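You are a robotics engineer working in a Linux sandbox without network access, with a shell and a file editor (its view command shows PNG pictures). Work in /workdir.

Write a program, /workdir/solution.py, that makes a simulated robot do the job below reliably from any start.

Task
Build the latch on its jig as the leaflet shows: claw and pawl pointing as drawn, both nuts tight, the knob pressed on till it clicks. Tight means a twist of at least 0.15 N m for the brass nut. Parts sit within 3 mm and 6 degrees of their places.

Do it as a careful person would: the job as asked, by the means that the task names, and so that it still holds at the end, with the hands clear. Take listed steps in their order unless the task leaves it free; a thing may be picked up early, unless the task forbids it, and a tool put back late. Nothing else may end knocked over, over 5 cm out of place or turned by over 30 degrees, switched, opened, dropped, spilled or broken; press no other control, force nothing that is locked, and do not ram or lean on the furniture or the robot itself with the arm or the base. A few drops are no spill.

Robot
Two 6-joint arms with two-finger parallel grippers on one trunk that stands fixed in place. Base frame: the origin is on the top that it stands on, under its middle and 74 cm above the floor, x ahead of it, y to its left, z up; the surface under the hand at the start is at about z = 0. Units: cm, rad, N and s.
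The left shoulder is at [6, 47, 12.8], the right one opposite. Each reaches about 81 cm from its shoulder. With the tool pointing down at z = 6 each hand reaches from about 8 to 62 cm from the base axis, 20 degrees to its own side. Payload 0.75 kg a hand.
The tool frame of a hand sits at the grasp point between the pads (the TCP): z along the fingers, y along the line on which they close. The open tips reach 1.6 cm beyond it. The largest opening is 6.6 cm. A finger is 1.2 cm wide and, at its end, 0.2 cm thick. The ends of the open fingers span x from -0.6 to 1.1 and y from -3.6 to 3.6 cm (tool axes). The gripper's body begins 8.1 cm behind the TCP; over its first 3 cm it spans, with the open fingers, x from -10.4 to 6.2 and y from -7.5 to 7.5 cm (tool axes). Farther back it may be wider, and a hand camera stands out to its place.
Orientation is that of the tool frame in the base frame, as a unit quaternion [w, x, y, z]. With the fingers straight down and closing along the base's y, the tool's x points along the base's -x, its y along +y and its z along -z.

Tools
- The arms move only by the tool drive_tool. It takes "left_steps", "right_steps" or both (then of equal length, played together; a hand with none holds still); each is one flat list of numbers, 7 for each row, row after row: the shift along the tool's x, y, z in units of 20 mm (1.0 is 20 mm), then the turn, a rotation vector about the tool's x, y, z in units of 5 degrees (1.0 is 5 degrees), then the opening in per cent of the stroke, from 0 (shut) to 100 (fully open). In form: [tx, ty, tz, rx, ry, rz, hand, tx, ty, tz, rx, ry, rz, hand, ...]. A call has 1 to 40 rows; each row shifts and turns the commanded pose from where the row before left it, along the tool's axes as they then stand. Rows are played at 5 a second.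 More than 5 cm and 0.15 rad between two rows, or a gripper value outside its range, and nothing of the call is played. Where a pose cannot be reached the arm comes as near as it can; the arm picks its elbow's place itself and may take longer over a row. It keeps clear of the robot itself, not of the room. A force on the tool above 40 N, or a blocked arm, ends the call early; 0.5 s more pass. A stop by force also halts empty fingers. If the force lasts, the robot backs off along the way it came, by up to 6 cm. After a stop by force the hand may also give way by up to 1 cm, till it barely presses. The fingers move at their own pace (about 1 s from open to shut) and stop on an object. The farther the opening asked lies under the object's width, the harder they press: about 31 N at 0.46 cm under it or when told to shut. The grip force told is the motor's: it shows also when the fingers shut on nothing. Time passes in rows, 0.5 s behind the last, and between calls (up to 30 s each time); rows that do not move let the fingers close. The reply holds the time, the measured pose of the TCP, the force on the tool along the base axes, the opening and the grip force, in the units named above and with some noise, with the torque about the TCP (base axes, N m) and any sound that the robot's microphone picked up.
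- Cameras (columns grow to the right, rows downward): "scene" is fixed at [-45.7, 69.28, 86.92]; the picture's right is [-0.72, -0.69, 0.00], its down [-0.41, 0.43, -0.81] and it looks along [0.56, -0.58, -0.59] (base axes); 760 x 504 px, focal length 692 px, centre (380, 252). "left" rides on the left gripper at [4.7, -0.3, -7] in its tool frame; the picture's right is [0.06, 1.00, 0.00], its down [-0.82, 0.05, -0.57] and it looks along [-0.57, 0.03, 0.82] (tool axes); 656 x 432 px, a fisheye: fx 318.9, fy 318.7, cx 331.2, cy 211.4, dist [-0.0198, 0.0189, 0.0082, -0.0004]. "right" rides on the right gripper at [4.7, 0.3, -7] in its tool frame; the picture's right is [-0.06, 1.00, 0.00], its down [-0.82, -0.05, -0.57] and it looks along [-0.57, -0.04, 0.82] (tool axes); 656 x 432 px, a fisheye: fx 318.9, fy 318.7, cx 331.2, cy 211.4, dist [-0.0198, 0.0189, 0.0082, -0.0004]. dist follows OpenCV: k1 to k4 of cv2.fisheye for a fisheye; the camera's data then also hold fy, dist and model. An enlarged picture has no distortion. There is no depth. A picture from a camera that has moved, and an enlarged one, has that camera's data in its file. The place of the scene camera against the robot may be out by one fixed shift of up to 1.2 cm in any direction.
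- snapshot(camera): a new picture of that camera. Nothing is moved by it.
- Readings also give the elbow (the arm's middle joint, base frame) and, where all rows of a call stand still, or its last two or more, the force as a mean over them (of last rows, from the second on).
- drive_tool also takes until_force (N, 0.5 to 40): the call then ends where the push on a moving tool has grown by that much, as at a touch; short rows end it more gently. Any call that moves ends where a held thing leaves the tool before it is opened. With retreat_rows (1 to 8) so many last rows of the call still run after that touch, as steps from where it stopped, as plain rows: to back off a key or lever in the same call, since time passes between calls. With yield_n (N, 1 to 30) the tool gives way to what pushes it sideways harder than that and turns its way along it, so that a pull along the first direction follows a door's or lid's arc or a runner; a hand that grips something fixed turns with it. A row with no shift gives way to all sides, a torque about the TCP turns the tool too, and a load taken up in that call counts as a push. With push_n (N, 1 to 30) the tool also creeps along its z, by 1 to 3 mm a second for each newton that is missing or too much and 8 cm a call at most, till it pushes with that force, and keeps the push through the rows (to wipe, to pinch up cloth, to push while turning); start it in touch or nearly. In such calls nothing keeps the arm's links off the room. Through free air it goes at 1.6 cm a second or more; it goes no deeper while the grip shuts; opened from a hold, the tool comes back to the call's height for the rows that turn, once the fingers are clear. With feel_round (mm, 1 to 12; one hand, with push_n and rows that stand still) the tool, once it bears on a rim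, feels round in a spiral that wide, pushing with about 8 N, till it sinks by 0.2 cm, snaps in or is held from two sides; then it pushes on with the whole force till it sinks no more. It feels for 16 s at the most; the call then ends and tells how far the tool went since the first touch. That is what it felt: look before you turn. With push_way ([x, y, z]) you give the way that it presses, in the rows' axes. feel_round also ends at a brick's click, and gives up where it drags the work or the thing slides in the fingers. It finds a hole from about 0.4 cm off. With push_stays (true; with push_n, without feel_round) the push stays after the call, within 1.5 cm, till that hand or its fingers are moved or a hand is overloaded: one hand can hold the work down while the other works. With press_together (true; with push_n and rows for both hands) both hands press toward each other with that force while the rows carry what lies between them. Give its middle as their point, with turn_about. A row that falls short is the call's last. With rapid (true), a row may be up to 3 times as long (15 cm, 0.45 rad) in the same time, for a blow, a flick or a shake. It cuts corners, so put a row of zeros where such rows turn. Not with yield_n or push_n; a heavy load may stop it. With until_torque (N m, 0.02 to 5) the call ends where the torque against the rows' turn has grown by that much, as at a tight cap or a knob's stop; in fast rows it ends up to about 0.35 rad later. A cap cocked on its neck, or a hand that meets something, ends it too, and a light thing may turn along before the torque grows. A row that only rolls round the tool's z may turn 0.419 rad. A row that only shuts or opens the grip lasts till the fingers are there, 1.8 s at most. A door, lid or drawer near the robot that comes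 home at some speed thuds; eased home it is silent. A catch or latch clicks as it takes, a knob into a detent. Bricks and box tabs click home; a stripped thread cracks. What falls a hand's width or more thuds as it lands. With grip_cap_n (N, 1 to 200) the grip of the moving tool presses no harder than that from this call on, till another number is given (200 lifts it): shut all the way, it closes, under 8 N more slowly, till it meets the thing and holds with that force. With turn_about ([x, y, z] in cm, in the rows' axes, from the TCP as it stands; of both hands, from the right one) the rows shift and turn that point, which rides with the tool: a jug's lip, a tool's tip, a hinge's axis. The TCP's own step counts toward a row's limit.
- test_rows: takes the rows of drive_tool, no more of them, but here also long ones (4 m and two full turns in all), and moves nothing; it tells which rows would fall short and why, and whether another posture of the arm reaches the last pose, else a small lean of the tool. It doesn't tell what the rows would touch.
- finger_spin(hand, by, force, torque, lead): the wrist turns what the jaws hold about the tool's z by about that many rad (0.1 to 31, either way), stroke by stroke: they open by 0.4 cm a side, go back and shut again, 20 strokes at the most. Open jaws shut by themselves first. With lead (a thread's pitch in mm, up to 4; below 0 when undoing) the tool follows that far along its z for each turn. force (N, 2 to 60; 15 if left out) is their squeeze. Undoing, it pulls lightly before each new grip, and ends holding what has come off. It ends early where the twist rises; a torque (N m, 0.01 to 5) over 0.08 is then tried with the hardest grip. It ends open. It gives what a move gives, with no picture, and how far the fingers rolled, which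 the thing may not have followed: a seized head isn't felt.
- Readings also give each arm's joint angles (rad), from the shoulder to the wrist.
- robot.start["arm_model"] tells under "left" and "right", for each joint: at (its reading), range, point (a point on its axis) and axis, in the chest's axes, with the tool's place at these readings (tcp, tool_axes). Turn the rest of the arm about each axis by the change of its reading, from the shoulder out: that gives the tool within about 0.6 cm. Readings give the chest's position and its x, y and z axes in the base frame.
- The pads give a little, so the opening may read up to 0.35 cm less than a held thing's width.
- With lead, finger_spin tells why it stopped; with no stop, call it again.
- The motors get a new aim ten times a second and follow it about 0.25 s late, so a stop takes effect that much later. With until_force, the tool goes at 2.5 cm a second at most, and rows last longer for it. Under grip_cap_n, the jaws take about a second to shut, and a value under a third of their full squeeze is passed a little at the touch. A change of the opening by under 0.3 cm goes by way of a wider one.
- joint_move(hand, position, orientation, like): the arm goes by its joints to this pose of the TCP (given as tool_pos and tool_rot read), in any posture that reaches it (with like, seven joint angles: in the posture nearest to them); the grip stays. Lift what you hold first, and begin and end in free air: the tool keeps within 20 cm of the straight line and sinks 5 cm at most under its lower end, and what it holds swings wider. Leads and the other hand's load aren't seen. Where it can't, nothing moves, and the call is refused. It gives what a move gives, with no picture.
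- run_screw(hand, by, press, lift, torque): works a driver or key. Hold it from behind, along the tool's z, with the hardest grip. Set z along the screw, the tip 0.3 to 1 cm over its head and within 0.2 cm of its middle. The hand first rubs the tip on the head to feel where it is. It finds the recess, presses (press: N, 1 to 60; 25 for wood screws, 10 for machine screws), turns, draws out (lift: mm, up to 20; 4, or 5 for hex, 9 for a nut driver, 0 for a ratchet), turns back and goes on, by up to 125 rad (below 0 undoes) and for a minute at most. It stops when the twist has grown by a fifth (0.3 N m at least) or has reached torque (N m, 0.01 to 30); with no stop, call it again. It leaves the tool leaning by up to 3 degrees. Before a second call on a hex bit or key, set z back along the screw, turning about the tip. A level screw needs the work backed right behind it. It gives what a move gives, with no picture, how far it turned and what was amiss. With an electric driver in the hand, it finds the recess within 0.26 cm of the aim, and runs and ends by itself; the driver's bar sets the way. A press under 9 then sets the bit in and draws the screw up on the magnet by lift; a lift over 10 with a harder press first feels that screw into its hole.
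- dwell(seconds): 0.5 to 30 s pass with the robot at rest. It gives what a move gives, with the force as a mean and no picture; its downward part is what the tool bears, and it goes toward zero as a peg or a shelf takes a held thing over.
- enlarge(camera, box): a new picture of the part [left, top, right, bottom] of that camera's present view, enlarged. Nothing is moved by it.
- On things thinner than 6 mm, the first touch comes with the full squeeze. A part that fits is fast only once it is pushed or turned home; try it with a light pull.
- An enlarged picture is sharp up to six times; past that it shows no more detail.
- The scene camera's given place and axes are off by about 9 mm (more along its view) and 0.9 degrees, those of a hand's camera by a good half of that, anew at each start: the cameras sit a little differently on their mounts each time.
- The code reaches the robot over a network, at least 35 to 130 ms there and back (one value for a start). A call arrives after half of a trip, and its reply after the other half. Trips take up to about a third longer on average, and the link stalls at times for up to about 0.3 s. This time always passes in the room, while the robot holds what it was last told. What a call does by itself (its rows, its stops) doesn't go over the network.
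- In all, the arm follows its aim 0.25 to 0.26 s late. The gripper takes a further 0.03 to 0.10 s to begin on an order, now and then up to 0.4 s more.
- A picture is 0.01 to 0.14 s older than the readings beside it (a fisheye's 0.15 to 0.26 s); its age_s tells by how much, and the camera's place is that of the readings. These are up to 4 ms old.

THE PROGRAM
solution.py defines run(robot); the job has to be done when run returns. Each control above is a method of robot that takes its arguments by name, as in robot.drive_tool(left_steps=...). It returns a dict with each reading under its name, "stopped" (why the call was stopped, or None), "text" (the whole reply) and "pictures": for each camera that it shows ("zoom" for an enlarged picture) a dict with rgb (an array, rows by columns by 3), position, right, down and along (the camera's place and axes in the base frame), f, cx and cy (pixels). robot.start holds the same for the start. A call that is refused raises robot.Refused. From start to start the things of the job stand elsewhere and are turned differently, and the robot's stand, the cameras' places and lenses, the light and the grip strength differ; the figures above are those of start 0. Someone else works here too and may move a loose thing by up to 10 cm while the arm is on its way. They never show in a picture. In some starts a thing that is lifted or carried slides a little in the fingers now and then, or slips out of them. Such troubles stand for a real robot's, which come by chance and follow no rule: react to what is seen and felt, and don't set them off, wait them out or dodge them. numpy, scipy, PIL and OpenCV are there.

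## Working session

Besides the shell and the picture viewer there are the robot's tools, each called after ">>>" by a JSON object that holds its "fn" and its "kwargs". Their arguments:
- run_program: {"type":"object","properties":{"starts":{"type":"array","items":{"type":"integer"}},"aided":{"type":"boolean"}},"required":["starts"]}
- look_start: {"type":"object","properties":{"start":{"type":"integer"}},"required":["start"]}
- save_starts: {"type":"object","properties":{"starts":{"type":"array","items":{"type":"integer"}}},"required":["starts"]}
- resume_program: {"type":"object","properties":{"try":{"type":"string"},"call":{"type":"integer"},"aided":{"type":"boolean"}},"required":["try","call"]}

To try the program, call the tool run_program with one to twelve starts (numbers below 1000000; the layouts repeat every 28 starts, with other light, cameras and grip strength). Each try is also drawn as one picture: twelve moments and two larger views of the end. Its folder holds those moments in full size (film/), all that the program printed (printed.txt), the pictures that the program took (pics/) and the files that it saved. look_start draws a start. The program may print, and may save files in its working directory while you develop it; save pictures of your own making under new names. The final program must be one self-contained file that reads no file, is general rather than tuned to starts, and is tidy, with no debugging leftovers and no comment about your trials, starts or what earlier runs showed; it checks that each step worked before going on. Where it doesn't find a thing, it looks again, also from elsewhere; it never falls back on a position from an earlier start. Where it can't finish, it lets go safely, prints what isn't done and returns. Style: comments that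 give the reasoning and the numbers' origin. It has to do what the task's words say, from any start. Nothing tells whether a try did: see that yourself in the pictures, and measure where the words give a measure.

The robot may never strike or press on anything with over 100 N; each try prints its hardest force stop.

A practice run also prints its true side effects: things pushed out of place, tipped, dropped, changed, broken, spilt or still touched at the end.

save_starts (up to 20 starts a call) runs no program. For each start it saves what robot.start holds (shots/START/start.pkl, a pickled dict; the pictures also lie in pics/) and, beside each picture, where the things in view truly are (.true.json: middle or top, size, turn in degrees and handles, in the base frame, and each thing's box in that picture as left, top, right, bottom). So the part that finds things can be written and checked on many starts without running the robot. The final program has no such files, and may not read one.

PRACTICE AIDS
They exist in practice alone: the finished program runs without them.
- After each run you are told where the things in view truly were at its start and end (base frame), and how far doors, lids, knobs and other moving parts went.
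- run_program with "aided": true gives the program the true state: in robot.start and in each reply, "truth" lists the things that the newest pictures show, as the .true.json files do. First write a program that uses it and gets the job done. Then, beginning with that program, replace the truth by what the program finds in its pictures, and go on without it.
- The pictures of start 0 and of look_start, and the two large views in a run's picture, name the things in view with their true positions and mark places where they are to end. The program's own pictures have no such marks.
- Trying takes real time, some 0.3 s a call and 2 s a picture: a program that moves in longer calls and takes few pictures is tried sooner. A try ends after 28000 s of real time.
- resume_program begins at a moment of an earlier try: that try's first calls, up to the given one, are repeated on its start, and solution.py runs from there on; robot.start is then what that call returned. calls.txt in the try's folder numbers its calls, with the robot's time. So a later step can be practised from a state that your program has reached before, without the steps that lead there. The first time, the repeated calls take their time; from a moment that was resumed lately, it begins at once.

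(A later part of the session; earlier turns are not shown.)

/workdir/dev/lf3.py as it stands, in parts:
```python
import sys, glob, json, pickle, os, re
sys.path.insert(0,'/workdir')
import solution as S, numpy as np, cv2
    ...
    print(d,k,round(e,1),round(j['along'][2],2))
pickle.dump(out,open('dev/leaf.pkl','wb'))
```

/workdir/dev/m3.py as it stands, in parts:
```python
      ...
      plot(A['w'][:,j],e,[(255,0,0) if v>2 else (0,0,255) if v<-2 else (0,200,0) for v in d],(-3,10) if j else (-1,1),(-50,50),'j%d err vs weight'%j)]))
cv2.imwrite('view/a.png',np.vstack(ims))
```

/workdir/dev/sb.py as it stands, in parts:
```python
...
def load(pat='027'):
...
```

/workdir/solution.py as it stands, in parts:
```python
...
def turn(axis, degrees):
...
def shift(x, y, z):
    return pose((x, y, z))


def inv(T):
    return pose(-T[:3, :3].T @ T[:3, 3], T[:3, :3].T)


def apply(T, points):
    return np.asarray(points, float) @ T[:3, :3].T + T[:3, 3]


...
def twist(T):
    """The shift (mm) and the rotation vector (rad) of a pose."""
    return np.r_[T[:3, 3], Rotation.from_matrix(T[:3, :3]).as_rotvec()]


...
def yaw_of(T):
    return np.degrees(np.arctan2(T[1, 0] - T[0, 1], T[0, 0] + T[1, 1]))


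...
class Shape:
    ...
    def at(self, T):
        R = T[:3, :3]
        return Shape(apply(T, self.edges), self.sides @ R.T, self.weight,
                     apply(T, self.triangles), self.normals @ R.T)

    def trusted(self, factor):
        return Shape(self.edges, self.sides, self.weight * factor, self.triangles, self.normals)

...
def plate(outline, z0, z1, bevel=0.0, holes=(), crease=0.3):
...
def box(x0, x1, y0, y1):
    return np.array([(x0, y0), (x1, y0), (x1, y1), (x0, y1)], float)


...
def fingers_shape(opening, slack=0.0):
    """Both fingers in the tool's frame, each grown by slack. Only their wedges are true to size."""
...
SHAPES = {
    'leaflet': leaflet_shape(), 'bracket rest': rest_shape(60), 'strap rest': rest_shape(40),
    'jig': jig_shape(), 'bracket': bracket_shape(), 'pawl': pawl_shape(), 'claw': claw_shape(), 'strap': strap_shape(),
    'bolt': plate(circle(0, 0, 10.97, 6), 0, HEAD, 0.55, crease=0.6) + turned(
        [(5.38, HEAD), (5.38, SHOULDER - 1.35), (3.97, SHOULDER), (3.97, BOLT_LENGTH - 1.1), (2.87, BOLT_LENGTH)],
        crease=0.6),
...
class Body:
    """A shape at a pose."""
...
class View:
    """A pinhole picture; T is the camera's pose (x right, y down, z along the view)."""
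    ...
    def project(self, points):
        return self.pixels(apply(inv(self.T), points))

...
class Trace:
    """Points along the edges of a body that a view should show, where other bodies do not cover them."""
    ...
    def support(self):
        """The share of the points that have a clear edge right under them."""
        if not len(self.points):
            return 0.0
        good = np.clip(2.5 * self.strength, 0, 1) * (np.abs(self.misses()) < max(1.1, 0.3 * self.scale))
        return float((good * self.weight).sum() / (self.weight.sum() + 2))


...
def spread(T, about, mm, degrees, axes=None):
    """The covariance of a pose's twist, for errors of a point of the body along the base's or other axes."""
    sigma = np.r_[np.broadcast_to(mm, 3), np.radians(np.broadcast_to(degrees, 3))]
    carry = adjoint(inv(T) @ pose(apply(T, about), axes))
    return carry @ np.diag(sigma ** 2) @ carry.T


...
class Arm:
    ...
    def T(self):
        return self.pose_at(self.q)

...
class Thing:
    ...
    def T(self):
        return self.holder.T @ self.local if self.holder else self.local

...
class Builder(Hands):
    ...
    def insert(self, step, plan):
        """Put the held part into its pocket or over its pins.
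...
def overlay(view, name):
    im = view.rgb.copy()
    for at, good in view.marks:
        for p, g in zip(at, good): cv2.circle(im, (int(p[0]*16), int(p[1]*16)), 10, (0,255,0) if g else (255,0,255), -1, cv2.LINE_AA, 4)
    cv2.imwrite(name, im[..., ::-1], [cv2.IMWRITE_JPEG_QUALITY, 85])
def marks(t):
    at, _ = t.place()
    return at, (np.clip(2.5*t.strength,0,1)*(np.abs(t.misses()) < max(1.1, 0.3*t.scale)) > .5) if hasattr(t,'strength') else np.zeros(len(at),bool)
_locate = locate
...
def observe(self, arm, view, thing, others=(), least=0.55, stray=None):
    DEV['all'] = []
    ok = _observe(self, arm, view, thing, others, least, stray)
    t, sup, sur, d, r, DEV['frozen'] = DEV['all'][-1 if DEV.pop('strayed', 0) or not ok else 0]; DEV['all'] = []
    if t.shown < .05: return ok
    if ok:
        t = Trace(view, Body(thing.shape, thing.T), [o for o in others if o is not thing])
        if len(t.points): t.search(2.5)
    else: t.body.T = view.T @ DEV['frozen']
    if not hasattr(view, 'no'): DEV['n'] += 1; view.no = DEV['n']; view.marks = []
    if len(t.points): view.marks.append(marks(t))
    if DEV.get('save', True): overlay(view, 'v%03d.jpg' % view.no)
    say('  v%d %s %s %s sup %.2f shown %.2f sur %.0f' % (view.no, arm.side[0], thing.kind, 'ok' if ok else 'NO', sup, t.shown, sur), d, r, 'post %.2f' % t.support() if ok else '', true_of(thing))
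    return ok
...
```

```bash
cd /workdir; cat > dev/lf4.py <<'E'
import sys, pickle, time
sys.path.insert(0,'/workdir')
import solution as S, numpy as np, cv2
from solution import *
shape=SHAPES['leaflet']
ims=[]
for c in pickle.load(open('dev/leaf.pkl','rb')):
    v=View(c['pic']); v.T=c['T']; t0=time.time()
    others=[Body(fingers_shape(c['opening'],0.7),c['tool'])]
    ts=[]
    for dx in range(-120,121,40):
        guess=c['jig']@shift(dx,135,0)
        doubt = spread(guess, (0, 0, 0), (20, 25, 1), (0.7, 0.7, 3))
        ts.append(S._locate(v,shape,guess,doubt,others))
    t=max(ts,key=Trace.support)
    rel=inv(c['jig'])@t.body.T
    print(c['name'], np.round(rel[:3,3]), round(yaw_of(rel),1), 'sup %.2f shown %.2f'%(t.support(),t.shown), np.round(t.body.T[:2,3]), np.round(c['old'][:2,3]), ['%.2f/%d'%(x.support(),x.body.T[1,3]) for x in ts], '%.1fs'%(time.time()-t0))
    v.marks=[S.marks(t)]; S.overlay(v,'view/t.jpg'); im=cv2.resize(cv2.imread('view/t.jpg'),(330,330)); cv2.putText(im,c['name'][4:],(5,20),0,.6,(0,255,255),2); ims.append(im)
ims+= [ims[0]*0]*(-len(ims)%6)
cv2.imwrite('view/a.png',np.vstack([np.hstack(ims[i:i+6]) for i in range(0,len(ims),6)]))
E
python3 dev/lf4.py
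```

```text
025_start35 [  8. 139.   0.] 3.8 sup 0.94 shown 0.83 [513. -81.] [508. -82.] ['0.75/64', '0.86/-71', '0.90/-81', '0.94/-81', '0.90/-81', '0.88/-181', '0.92/-228'] 4.5s
025_start36 [-124.  116.    1.] -4.0 sup 0.82 shown 0.96 [442.  51.] [459. -66.] ['0.78/45', '0.82/51', '0.65/97', '0.45/-34', '0.46/-91', '0.66/-111', '0.77/-159'] 6.9s
025_start37 [-20. 158.   2.] 0.6 sup 0.97 shown 0.82 [442.  48.] [442.  50.] ['0.84/157', '0.67/90', '0.89/37', '0.97/47', '0.62/94', '0.60/-47', '0.69/-96'] 5.6s
025_start41 [-47. 135.   2.] -0.1 sup 0.93 shown 0.78 [511.  74.] [520.  75.] ['0.88/138', '0.93/73', '0.93/73', '0.93/73', '0.64/-6', '0.80/-69', '0.79/-69'] 5.8s
025_start48 [ -6. 141.   1.] 1.1 sup 0.95 shown 0.86 [ 421. -116.] [ 422. -108.] ['0.68/24', '0.94/-107', '0.95/-115', '0.87/-107', '0.61/-142', '0.86/-218', '0.86/-260'] 6.5s
025_start50 [ 31. 127.   1.] 4.4 sup 0.96 shown 0.73 [513.  44.] [522.  34.] ['0.88/181', '0.65/114', '0.65/98', '0.96/33', '0.96/33', '0.96/43', '0.89/43'] 5.2s
027_start37 [-11. 159.   2.] 1.0 sup 0.92 shown 0.81 [445.  39.] [441.  50.] ['0.80/156', '0.64/92', '0.92/39', '0.90/37', '0.63/99', '0.56/-44', '0.68/-96'] 6.8s
027_start56 [  6. 148.   1.] -0.7 sup 0.96 shown 0.80 [533. -75.] [532. -76.] ['0.67/59', '0.96/-74', '0.72/-104', '0.96/-75', '0.94/-84', '0.71/-127', '0.86/-187'] 8.0s
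027_start57 [ 24. 140.   1.] -0.3 sup 0.95 shown 0.83 [525. -44.] [524. -45.] ['0.68/100', '0.88/-44', '0.95/-43', '0.94/-43', '0.89/-35', '0.63/-75', '0.84/-140'] 6.4s
027_start58 [ 10. 128.   1.] 0.7 sup 0.96 shown 0.77 [505.  67.] [508.  58.] ['0.79/213', '0.66/123', '0.92/67', '0.96/67', '0.92/67', '0.58/114', '0.76/-76'] 7.8s
027_start59 [-24. 143.   1.] 1.2 sup 0.93 shown 0.79 [472. -99.] [479. -69.] ['0.93/-98', '0.93/-98', '0.93/-98', '0.91/-89', '0.55/-152', '0.89/-245', '0.89/-246'] 5.1s
027_start60 [ -5. 156.   1.] 0.0 sup 0.94 shown 0.80 [536. -20.] [532. -12.] ['0.85/-11', '0.68/11', '0.94/-20', '0.93/-11', '0.76/-21', '0.79/-123', '0.88/-170'] 8.0s
027_start61 [-19. 148.   1.] -2.6 sup 0.97 shown 0.79 [530.  38.] [522.  39.] ['0.77/145', '0.77/99', '0.93/38', '0.97/38', '0.94/38', '0.93/29', '0.75/-107'] 8.1s
027_start62 [-13. 154.   1.] -0.1 sup 0.95 shown 0.80 [383. -62.] [380. -61.] ['0.66/72', '0.69/-39', '0.93/-70', '0.95/-62', '0.88/-63', '0.85/-173', '0.89/-219'] 5.8s
027_start63 [ -1. 141.   1.] 3.1 sup 0.98 shown 0.82 [516. -72.] [515. -83.] ['0.70/59', '0.92/-72', '0.90/-82', '0.98/-72', '0.91/-82', '0.87/-150', '0.93/-226'] 5.2s
027_start66 [ 87. 131.   2.] 3.4 sup 0.87 shown 0.63 [ 457. -166.] [447. -83.] ['0.62/-104', '0.73/-22', '0.70/-20', '0.84/-156', '0.87/-166', '0.72/-154', '0.80/-176'] 8.0s
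027_start67 [-47. 137.   2.] -1.3 sup 0.95 shown 0.74 [462. -25.] [459. -13.] ['0.85/36', '0.94/-25', '0.95/-25', '0.94/-25', '0.95/-33', '0.74/-171', '0.74/-168'] 6.0s
032_start200 [-12. 155.   1.] -0.1 sup 0.97 shown 0.78 [537. -13.] [532. -13.] ['0.69/118', '0.76/35', '0.95/-21', '0.97/-12', '0.91/-14', '0.81/-123', '0.86/-168'] 5.8s
032_start201 [-20. 147.   1.] -2.2 sup 0.97 shown 0.82 [531.  40.] [523.  41.] ['0.84/149', '0.84/101', '0.97/39', '0.95/31', '0.94/40', '0.93/40', '0.78/-103'] 6.2s
032_start202 [-12. 155.   1.] -0.3 sup 0.98 shown 0.80 [386. -63.] [385. -63.] ['0.70/71', '0.76/-13', '0.93/-71', '0.98/-62', '0.91/-63', '0.87/-166', '0.90/-219'] 5.1s
032_start203 [156. 142.   1.] 3.7 sup 0.96 shown 0.42 [ 516. -229.] [510. -83.] ['0.71/57', '0.91/-82', '0.92/-82', '0.96/-81', '0.91/-82', '0.89/-170', '0.96/-229'] 4.3s
032_start204 [-125.  112.    1.] -3.4 sup 0.89 shown 0.88 [438.  51.] [451. 101.] ['0.80/45', '0.89/51', '0.69/96', '0.53/-7', '0.68/-104', '0.66/-132', '0.80/-165'] 6.1s
032_start205 [-21. 158.   1.] 0.8 sup 0.97 shown 0.83 [444.  50.] [444.  50.] ['0.83/159', '0.65/101', '0.92/39', '0.97/49', '0.65/99', '0.63/-46', '0.68/-91'] 6.8s
032_start206 [ 78. 129.   1.] 2.5 sup 0.95 shown 0.64 [ 457. -158.] [ 458. -168.] ['0.69/-106', '0.53/-70', '0.70/-21', '0.95/-157', '0.92/-167', '0.93/-158', '0.90/-179'] 5.5s
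032_start207 [-53. 143.   1.] -1.6 sup 0.96 shown 0.74 [466. -18.] [461. -21.] ['0.83/-27', '0.71/3', '0.96/-18', '0.87/-21', '0.74/-27', '0.82/-176', '0.80/-167'] 6.6s
032_start208 [ 31. 157.   1.] -1.0 sup 0.94 shown 0.81 [ 487. -159.] [ 481. -161.] ['0.67/-25', '0.94/-158', '0.92/-168', '0.85/-169', '0.92/-168', '0.85/-169', '0.64/-223'] 6.1s
032_start209 [-48. 142.   1.] 0.3 sup 0.97 shown 0.81 [518.  74.] [520.  74.] ['0.82/135', '0.97/74', '0.95/74', '0.95/74', '0.95/74', '0.80/-69', '0.80/-69'] 4.7s
032_start210 [ -3. 155.   2.] 0.4 sup 0.93 shown 0.78 [488.  33.] [488.  33.] ['0.81/179', '0.69/94', '0.80/32', '0.88/32', '0.93/32', '0.91/22', '0.58/-62'] 7.1s
032_start211 [ 61. 126.   2.] 0.3 sup 0.97 shown 0.76 [458. -84.] [458. -83.] ['0.64/15', '0.75/62', '0.97/-84', '0.81/-122', '0.96/-84', '0.93/-84', '0.85/-131'] 4.8s
```

View /workdir/view/a.png

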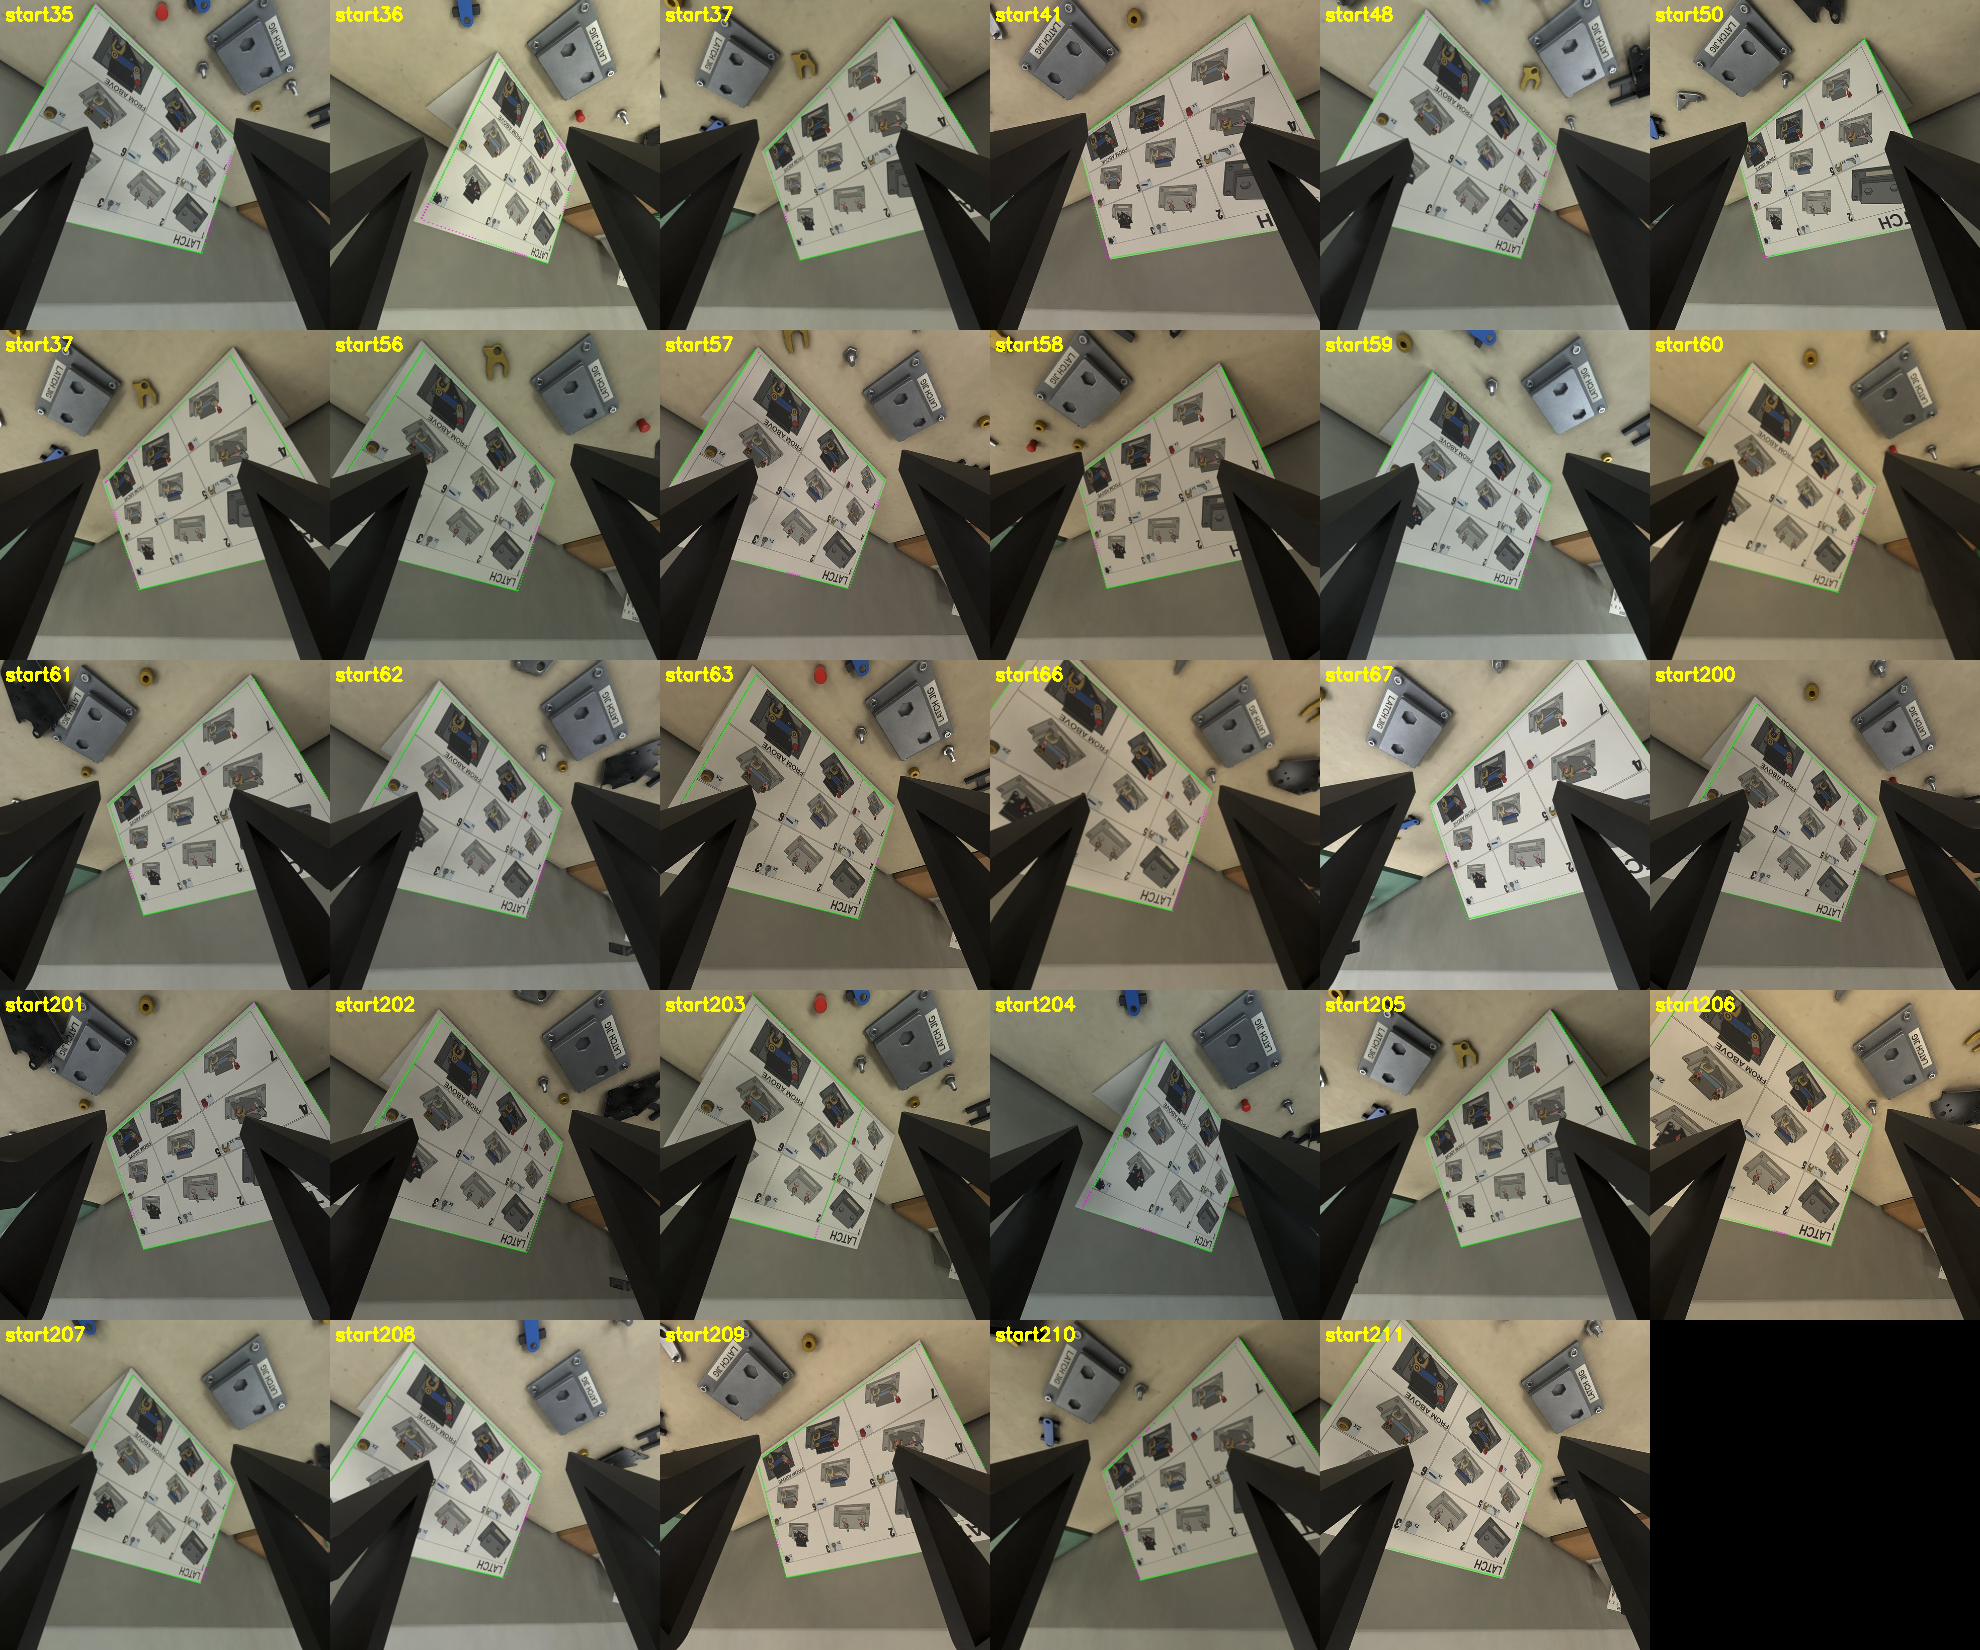

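```bash
cd /workdir; cat > dev/lf5.py <<'E'
import sys, pickle, time
sys.path.insert(0,'/workdir')
import solution as S, numpy as np, cv2
from solution import *
shape=SHAPES['leaflet']
ims=[]
B=shift(0, 0, 4) @ turn('x', 61.5)
for c in pickle.load(open('dev/leaf.pkl','rb')):
    if c['name'] not in ('025_start35','025_start37','032_start205','027_start56'): continue
    v=View(c['pic']); v.T=c['T']
    others=[Body(fingers_shape(c['opening'],0.7),c['tool'])]
    guess=c['jig']@shift(0,135,0)
    t=S._locate(v,shape,guess,spread(guess, (0, 0, 0), (20, 25, 1), (0.7, 0.7, 3)),others)
    X,Y=np.meshgrid(np.arange(-220,220,.5),np.arange(310,-10,-.5))
    px=v.project(apply(t.body.T@B,np.stack([X,Y,0*X],-1))).astype('f4')
    im=cv2.remap(np.ascontiguousarray(v.rgb),px,None,cv2.INTER_CUBIC)
    ims.append(im[...,::-1])
    g=im.astype(float).mean(2)
    from scipy.signal import find_peaks
    d=cv2.blur(g,(15,1))-g; p=np.median(d[100:560],0); k=find_peaks(p,height=2)[0]; print(c['name'],'x',X[0,k],np.round(p[k]))
    d=cv2.blur(g,(1,15))-g; p=np.median(d[:,150:700],1); k=find_peaks(p,height=2)[0]; print('   y',Y[k,0],np.round(p[k]))
cv2.imwrite('view/a.png',np.vstack([np.hstack(ims[i:i+2]) for i in range(0,len(ims),2)]))
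E
python3 dev/lf5.py
```

```text
025_start35 x [ 67.  201.  211.5] [18. 36. 22.]
   y [298.  266.5 180.5 179.5  91.    1.   -7.5] [29. 28. 22. 24. 26. 20. 24.]
025_start37 x [-211.  -201.   -66.5  -65.5] [31. 29. 10. 11.]
   y [298.5 267.  179.5  90.5  -0.5] [25. 23. 23. 22. 13.]
027_start56 x [-210.  -208.   -63.    74.5  209.5] [ 2.  2.  4. 18. 38.]
   y [298.  266.5 178.5  89.   -1.5] [28. 29. 21. 23. 20.]
032_start205 x [-211.  -201.   -66.5  -65.5] [44. 37. 14. 15.]
   y [298.  266.5 179.   90.   -0.5] [30. 29. 24. 25. 16.]
```

View /workdir/view/a.png

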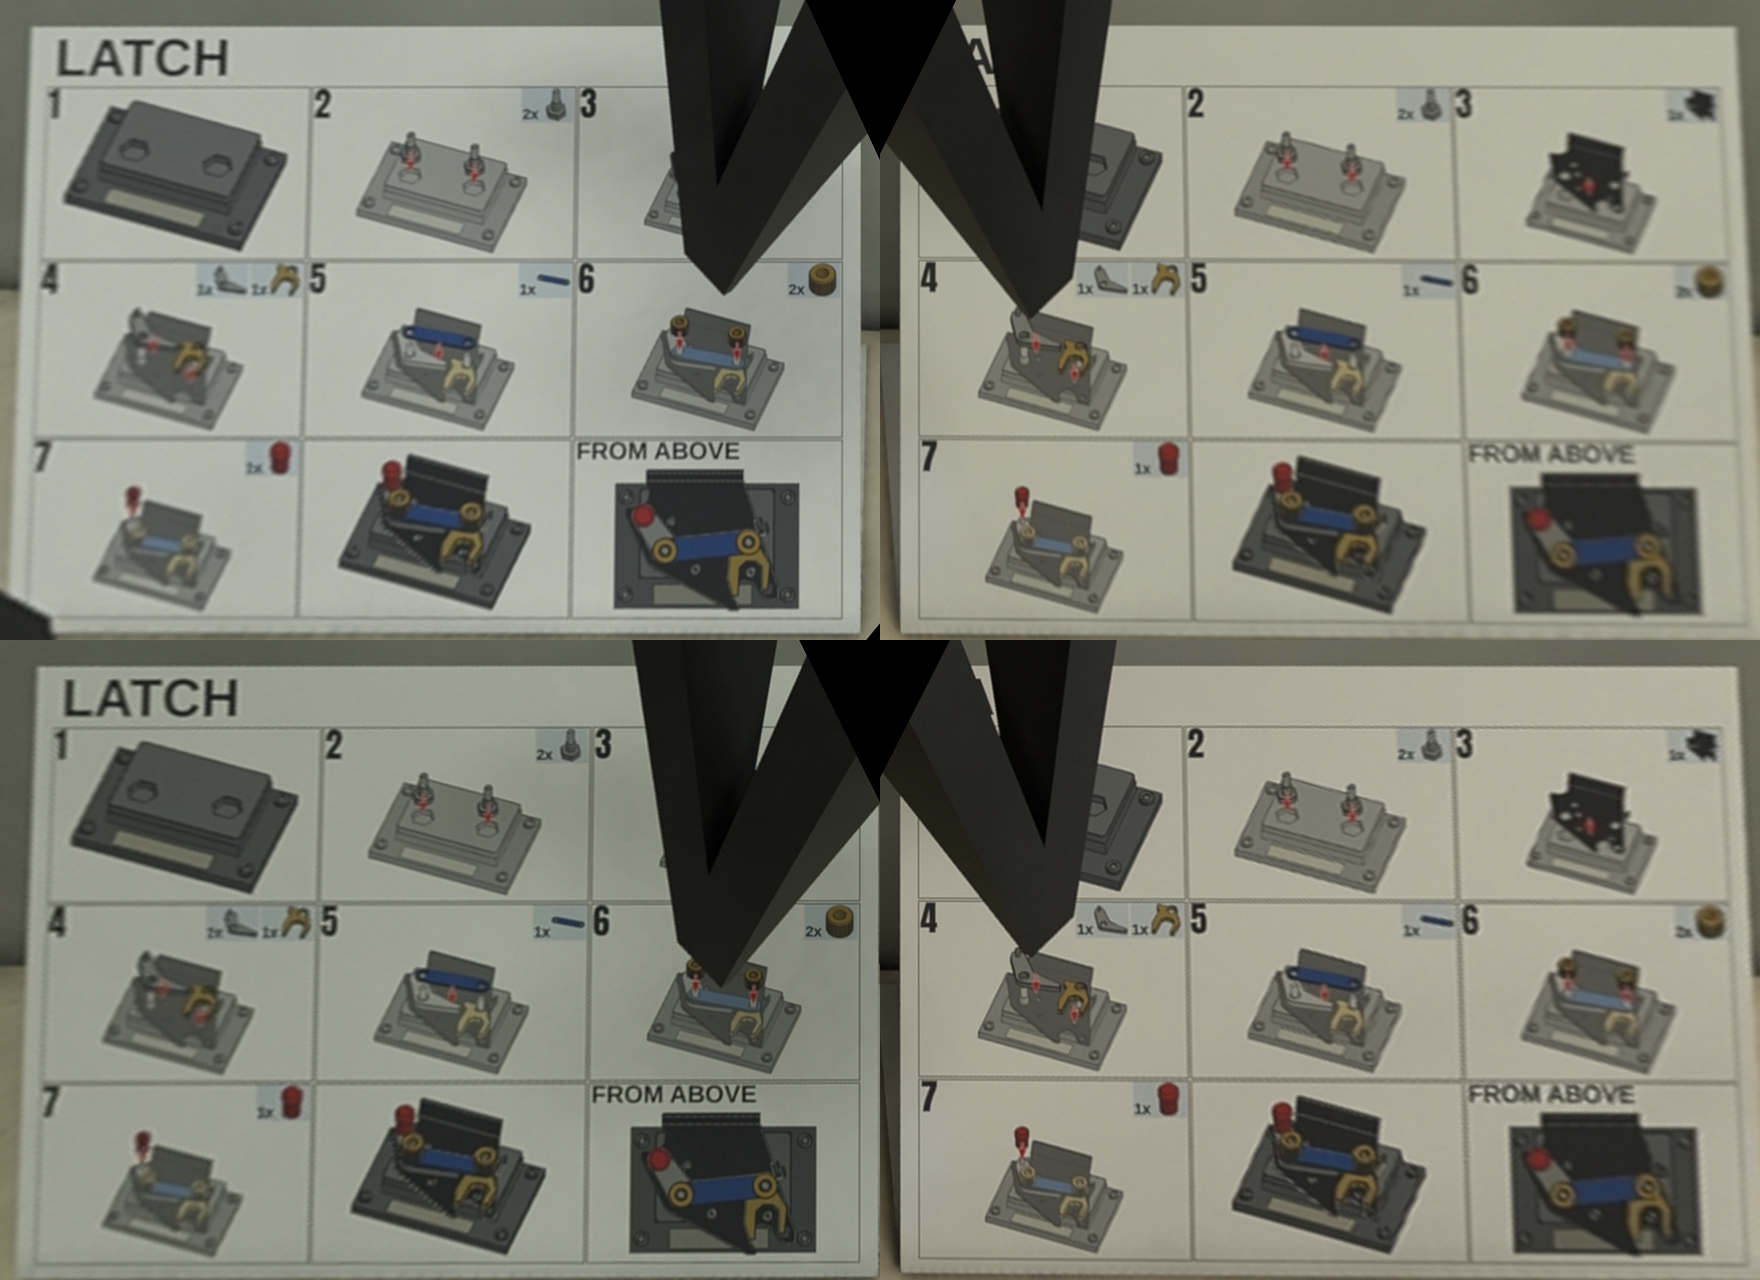

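```bash
cd /workdir; cat > dev/lf6.py <<'E'
import sys, pickle, time
sys.path.insert(0,'/workdir')
import solution as S, numpy as np, cv2
from solution import *
LEAN,Z=float(sys.argv[1]),float(sys.argv[2]); FREE=int(sys.argv[3])
cells=[plate(box(x, x + 134.4, y, y + 86.4), -0.3, 0.1, crease=0.5) for x in (-201.6,-67.2,67.2) for y in (8,94.4,180.8)]
shape=sum([c.trusted(0.5) for c in cells], plate(box(-210, 210, 0, 297), -2, 0, crease=1.0)).at(shift(0, 0, Z) @ turn('x', LEAN))
ims=[]
for c in pickle.load(open('dev/leaf.pkl','rb')):
    v=View(c['pic']); v.T=c['T']; t0=time.time()
    others=[Body(fingers_shape(c['opening'],0.7),c['tool'])]
    ts=[]
    for dx in range(-120,121,60):
        guess=c['jig']@shift(dx,135,0)
        doubt = spread(guess, (0, 0, 0), (20, 25, 5 if FREE else 1.5), (0.7, 3 if FREE else 0.7, 3))
        ts.append(S._locate(v,shape,guess,doubt,others))
    t=max(ts,key=lambda t:t.support()*t.shown**.3)
    rel=inv(c['jig'])@t.body.T
    print(c['name'], np.round(rel[:3,3]), np.round(np.degrees(twist(rel)[3:]),1), 'sup %.2f shown %.2f'%(t.support(),t.shown), np.round(t.body.T[:3,3]), ['%.2f/%d'%(x.support(),x.body.T[1,3]) for x in ts], '%.1fs'%(time.time()-t0))
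    v.marks=[S.marks(t)]; S.overlay(v,'view/t.jpg'); im=cv2.resize(cv2.imread('view/t.jpg'),(330,330)); cv2.putText(im,c['name'][4:],(5,20),0,.6,(0,255,255),2); ims.append(im)
ims+= [ims[0]*0]*(-len(ims)%6)
cv2.imwrite('view/a.png',np.vstack([np.hstack(ims[i:i+6]) for i in range(0,len(ims),6)]))
E
python3 dev/lf6.py 61.5 2 1
```

```text
025_start35 [  9. 132.   6.] [-2.  -0.3  3.4] sup 0.99 shown 0.86 [506. -82.   6.] ['0.67/65', '0.99/-81', '0.98/-82', '0.99/-82', '0.81/-216'] 6.7s
025_start36 [-109.  107.   10.] [-1.6 -0.1 -3.4] sup 0.93 shown 0.96 [433.  36.  10.] ['0.93/36', '0.93/36', '0.51/-101', '0.55/-106', '0.54/-158'] 5.9s
025_start37 [-21. 148.  10.] [-1.7  0.1  0.4] sup 0.99 shown 0.84 [433.  49.  10.] ['0.69/134', '0.99/48', '0.99/48', '0.99/48', '0.67/-91'] 5.6s
025_start41 [-47. 133.   9.] [-1.8  0.2  0.2] sup 0.99 shown 0.83 [508.  73.   9.] ['0.74/119', '0.99/73', '0.99/72', '0.71/-66', '0.70/-67'] 6.0s
025_start48 [ -4. 133.   8.] [-1.7 -0.3  0.8] sup 0.99 shown 0.88 [ 412. -117.    8.] ['0.67/24', '0.99/-117', '0.99/-117', '0.98/-117', '0.76/-251'] 5.9s
025_start50 [ 29. 127.   6.] [0.  0.1 4.6] sup 0.95 shown 0.79 [512.  46.   6.] ['0.72/184', '0.60/92', '0.95/45', '0.94/43', '0.69/-96'] 5.5s
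027_start37 [-21. 148.  10.] [-1.7  0.1  0.4] sup 0.99 shown 0.84 [434.  49.  10.] ['0.71/143', '0.89/48', '0.99/49', '0.88/48', '0.67/-91'] 5.3s
027_start56 [ 16. 139.   8.] [-1.9 -0.1 -0.4] sup 0.99 shown 0.84 [524. -85.   8.] ['0.63/55', '0.99/-85', '0.99/-85', '0.99/-85', '0.75/-182'] 5.4s
027_start57 [ 25. 132.   9.] [-1.9  0.  -0.9] sup 0.99 shown 0.85 [517. -45.   9.] ['0.64/98', '0.99/-45', '0.99/-45', '0.99/-45', '0.68/-94'] 6.0s
027_start58 [ 10. 119.   8.] [-1.  -0.1  0.9] sup 0.94 shown 0.81 [496.  68.   8.] ['0.74/202', '0.91/67', '0.94/67', '0.94/67', '0.68/-72'] 5.6s
027_start59 [-23. 142.   5.] [-1.6 -0.4  1.3] sup 0.98 shown 0.82 [470. -99.   5.] ['0.98/-99', '0.98/-99', '0.98/-99', '0.72/-232', '0.70/-241'] 5.1s
027_start60 [ -3. 145.   9.] [-1.9 -0.  -0.4] sup 0.98 shown 0.83 [526. -22.   9.] ['0.62/118', '0.98/-22', '0.98/-22', '0.98/-22', '0.73/-156'] 5.5s
027_start61 [-20. 137.   9.] [-1.7  0.4 -2.3] sup 0.99 shown 0.83 [520.  39.  10.] ['0.82/173', '0.89/38', '0.99/38', '0.89/40', '0.66/-101'] 5.4s
027_start62 [ -3. 145.   8.] [-1.8 -0.2 -0.2] sup 0.99 shown 0.85 [374. -72.   8.] ['0.64/69', '0.99/-72', '0.99/-72', '0.99/-72', '0.74/-215'] 5.4s
027_start63 [ 10. 133.   7.] [-1.7 -0.5  3.3] sup 0.99 shown 0.85 [509. -83.   7.] ['0.69/57', '0.64/-39', '0.99/-82', '0.99/-82', '0.83/-216'] 5.6s
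027_start66 [ 86. 122.  10.] [-1.8 -0.2  2.5] sup 0.96 shown 0.69 [ 448. -166.   10.] ['0.67/-25', '0.68/-25', '0.96/-165', '0.96/-165', '0.96/-165'] 5.8s
027_start67 [-47. 135.   9.] [-1.6  0.4 -1. ] sup 0.99 shown 0.78 [460. -25.   9.] ['0.84/23', '0.99/-25', '0.99/-25', '0.67/-165', '0.65/-165'] 5.4s
032_start200 [ -2. 145.   9.] [-2.  -0.1 -0.3] sup 0.99 shown 0.82 [527. -23.   9.] ['0.66/117', '0.99/-23', '0.98/-23', '0.92/-22', '0.74/-157'] 4.9s
032_start201 [-21. 137.   9.] [-1.6  0.5 -2.3] sup 0.99 shown 0.84 [521.  40.   9.] ['0.79/127', '0.92/40', '0.99/40', '0.69/-52', '0.71/-99'] 5.6s
032_start202 [ -1. 146.   8.] [-1.6 -0.3 -0.4] sup 0.99 shown 0.84 [377. -73.   8.] ['0.71/65', '0.99/-72', '0.99/-72', '0.99/-72', '0.77/-207'] 6.9s
032_start203 [  9. 132.   6.] [-1.9 -0.4  3.2] sup 0.99 shown 0.86 [507. -83.   6.] ['0.68/57', '0.99/-82', '0.99/-82', '0.72/-126', '0.82/-216'] 8.9s
032_start204 [-112.  103.    8.] [-1.8  0.1 -2.7] sup 0.87 shown 0.89 [429.  38.   8.] ['0.87/37', '0.87/37', '0.57/-12', '0.58/-105', '0.61/-156'] 12.8s
032_start205 [-22. 149.   9.] [-1.6  0.1  0.6] sup 0.99 shown 0.85 [435.  51.   9.] ['0.70/114', '0.99/50', '0.99/50', '0.67/-89', '0.67/-89'] 10.0s
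032_start206 [ 87. 121.   9.] [-1.7 -0.3  2.4] sup 0.99 shown 0.66 [ 448. -166.    9.] ['0.62/-74', '0.68/-26', '0.98/-166', '0.99/-166', '0.94/-166'] 9.9s
032_start207 [-42. 134.   7.] [-1.7 -0.3 -1.7] sup 0.98 shown 0.81 [456. -29.   7.] ['0.98/-29', '0.97/-29', '0.98/-29', '0.67/-163', '0.65/-172'] 8.8s
032_start208 [ 42. 146.   9.] [-1.7 -0.3 -1.3] sup 0.98 shown 0.79 [ 475. -170.   10.] ['0.62/-29', '0.61/-29', '0.98/-169', '0.98/-169', '0.66/-213'] 10.3s
032_start209 [-47. 133.   8.] [-1.9  0.3  0.2] sup 0.99 shown 0.83 [508.  74.   9.] ['0.71/117', '0.99/73', '0.99/73', '0.69/-66', '0.69/-66'] 9.7s
032_start210 [ -4. 146.  10.] [-1.6  0.3  0.3] sup 0.98 shown 0.82 [479.  33.  10.] ['0.80/167', '0.68/78', '0.98/33', '0.98/33', '0.66/-107'] 12.7s
032_start211 [ 61. 125.   8.] [-1.1 -0.6  0. ] sup 0.99 shown 0.81 [457. -84.   8.] ['0.68/56', '0.67/60', '0.95/-84', '0.99/-84', '0.73/-122'] 10.9s
```

```bash
cd /workdir; ls shots | tr '\n' ' '; python3 - <<'E'
import json,glob
for s in (35,36,37,200):
  for f in glob.glob(f'shots/{s}/**/*scene.true.json',recursive=True):
    d=json.load(open(f)); d=d if isinstance(d,list) else d.get('things',d)
    print(s,[t['name'] for t in d])
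    for t in d:
        if 'leaf' in t['name'] or 'jig' in t['name']: print(t)
E
```

```text
0 1 10 11 12 120 13 14 148 15 16 17 18 19 2 20 21 22 23 24 25 26 27 29 3 30 31 32 33 34 36 37 38 39 4 40 5 6 64 65 7 8 9 92 36 ['latch bracket', 'pivot bolt', 'pivot bolt', 'forked claw', 'latch pawl', 'cover strap', 'brass nut', 'brass nut', 'release knob', 'leaflet', 'strap rest', 'bracket rest']
{'name': 'leaflet', 'centre': [53.1, 3.7, 13.3], 'size': [42.0, 19.3, 26.5], 'yaw': -93.0, 'tilt': 0, 'foot_top_z': [0.0, 26.5], 'box': [164, 125, 330, 319]}
37 ['latch bracket', 'pivot bolt', 'pivot bolt', 'forked claw', 'latch pawl', 'cover strap', 'brass nut', 'brass nut', 'release knob', 'leaflet', 'strap rest', 'bracket rest']
{'name': 'leaflet', 'centre': [52.5, 4.7, 13.3], 'size': [42.0, 19.3, 26.5], 'yaw': -90.0, 'tilt': 0, 'foot_top_z': [0.0, 26.5], 'box': [414, 73, 642, 287]}
```

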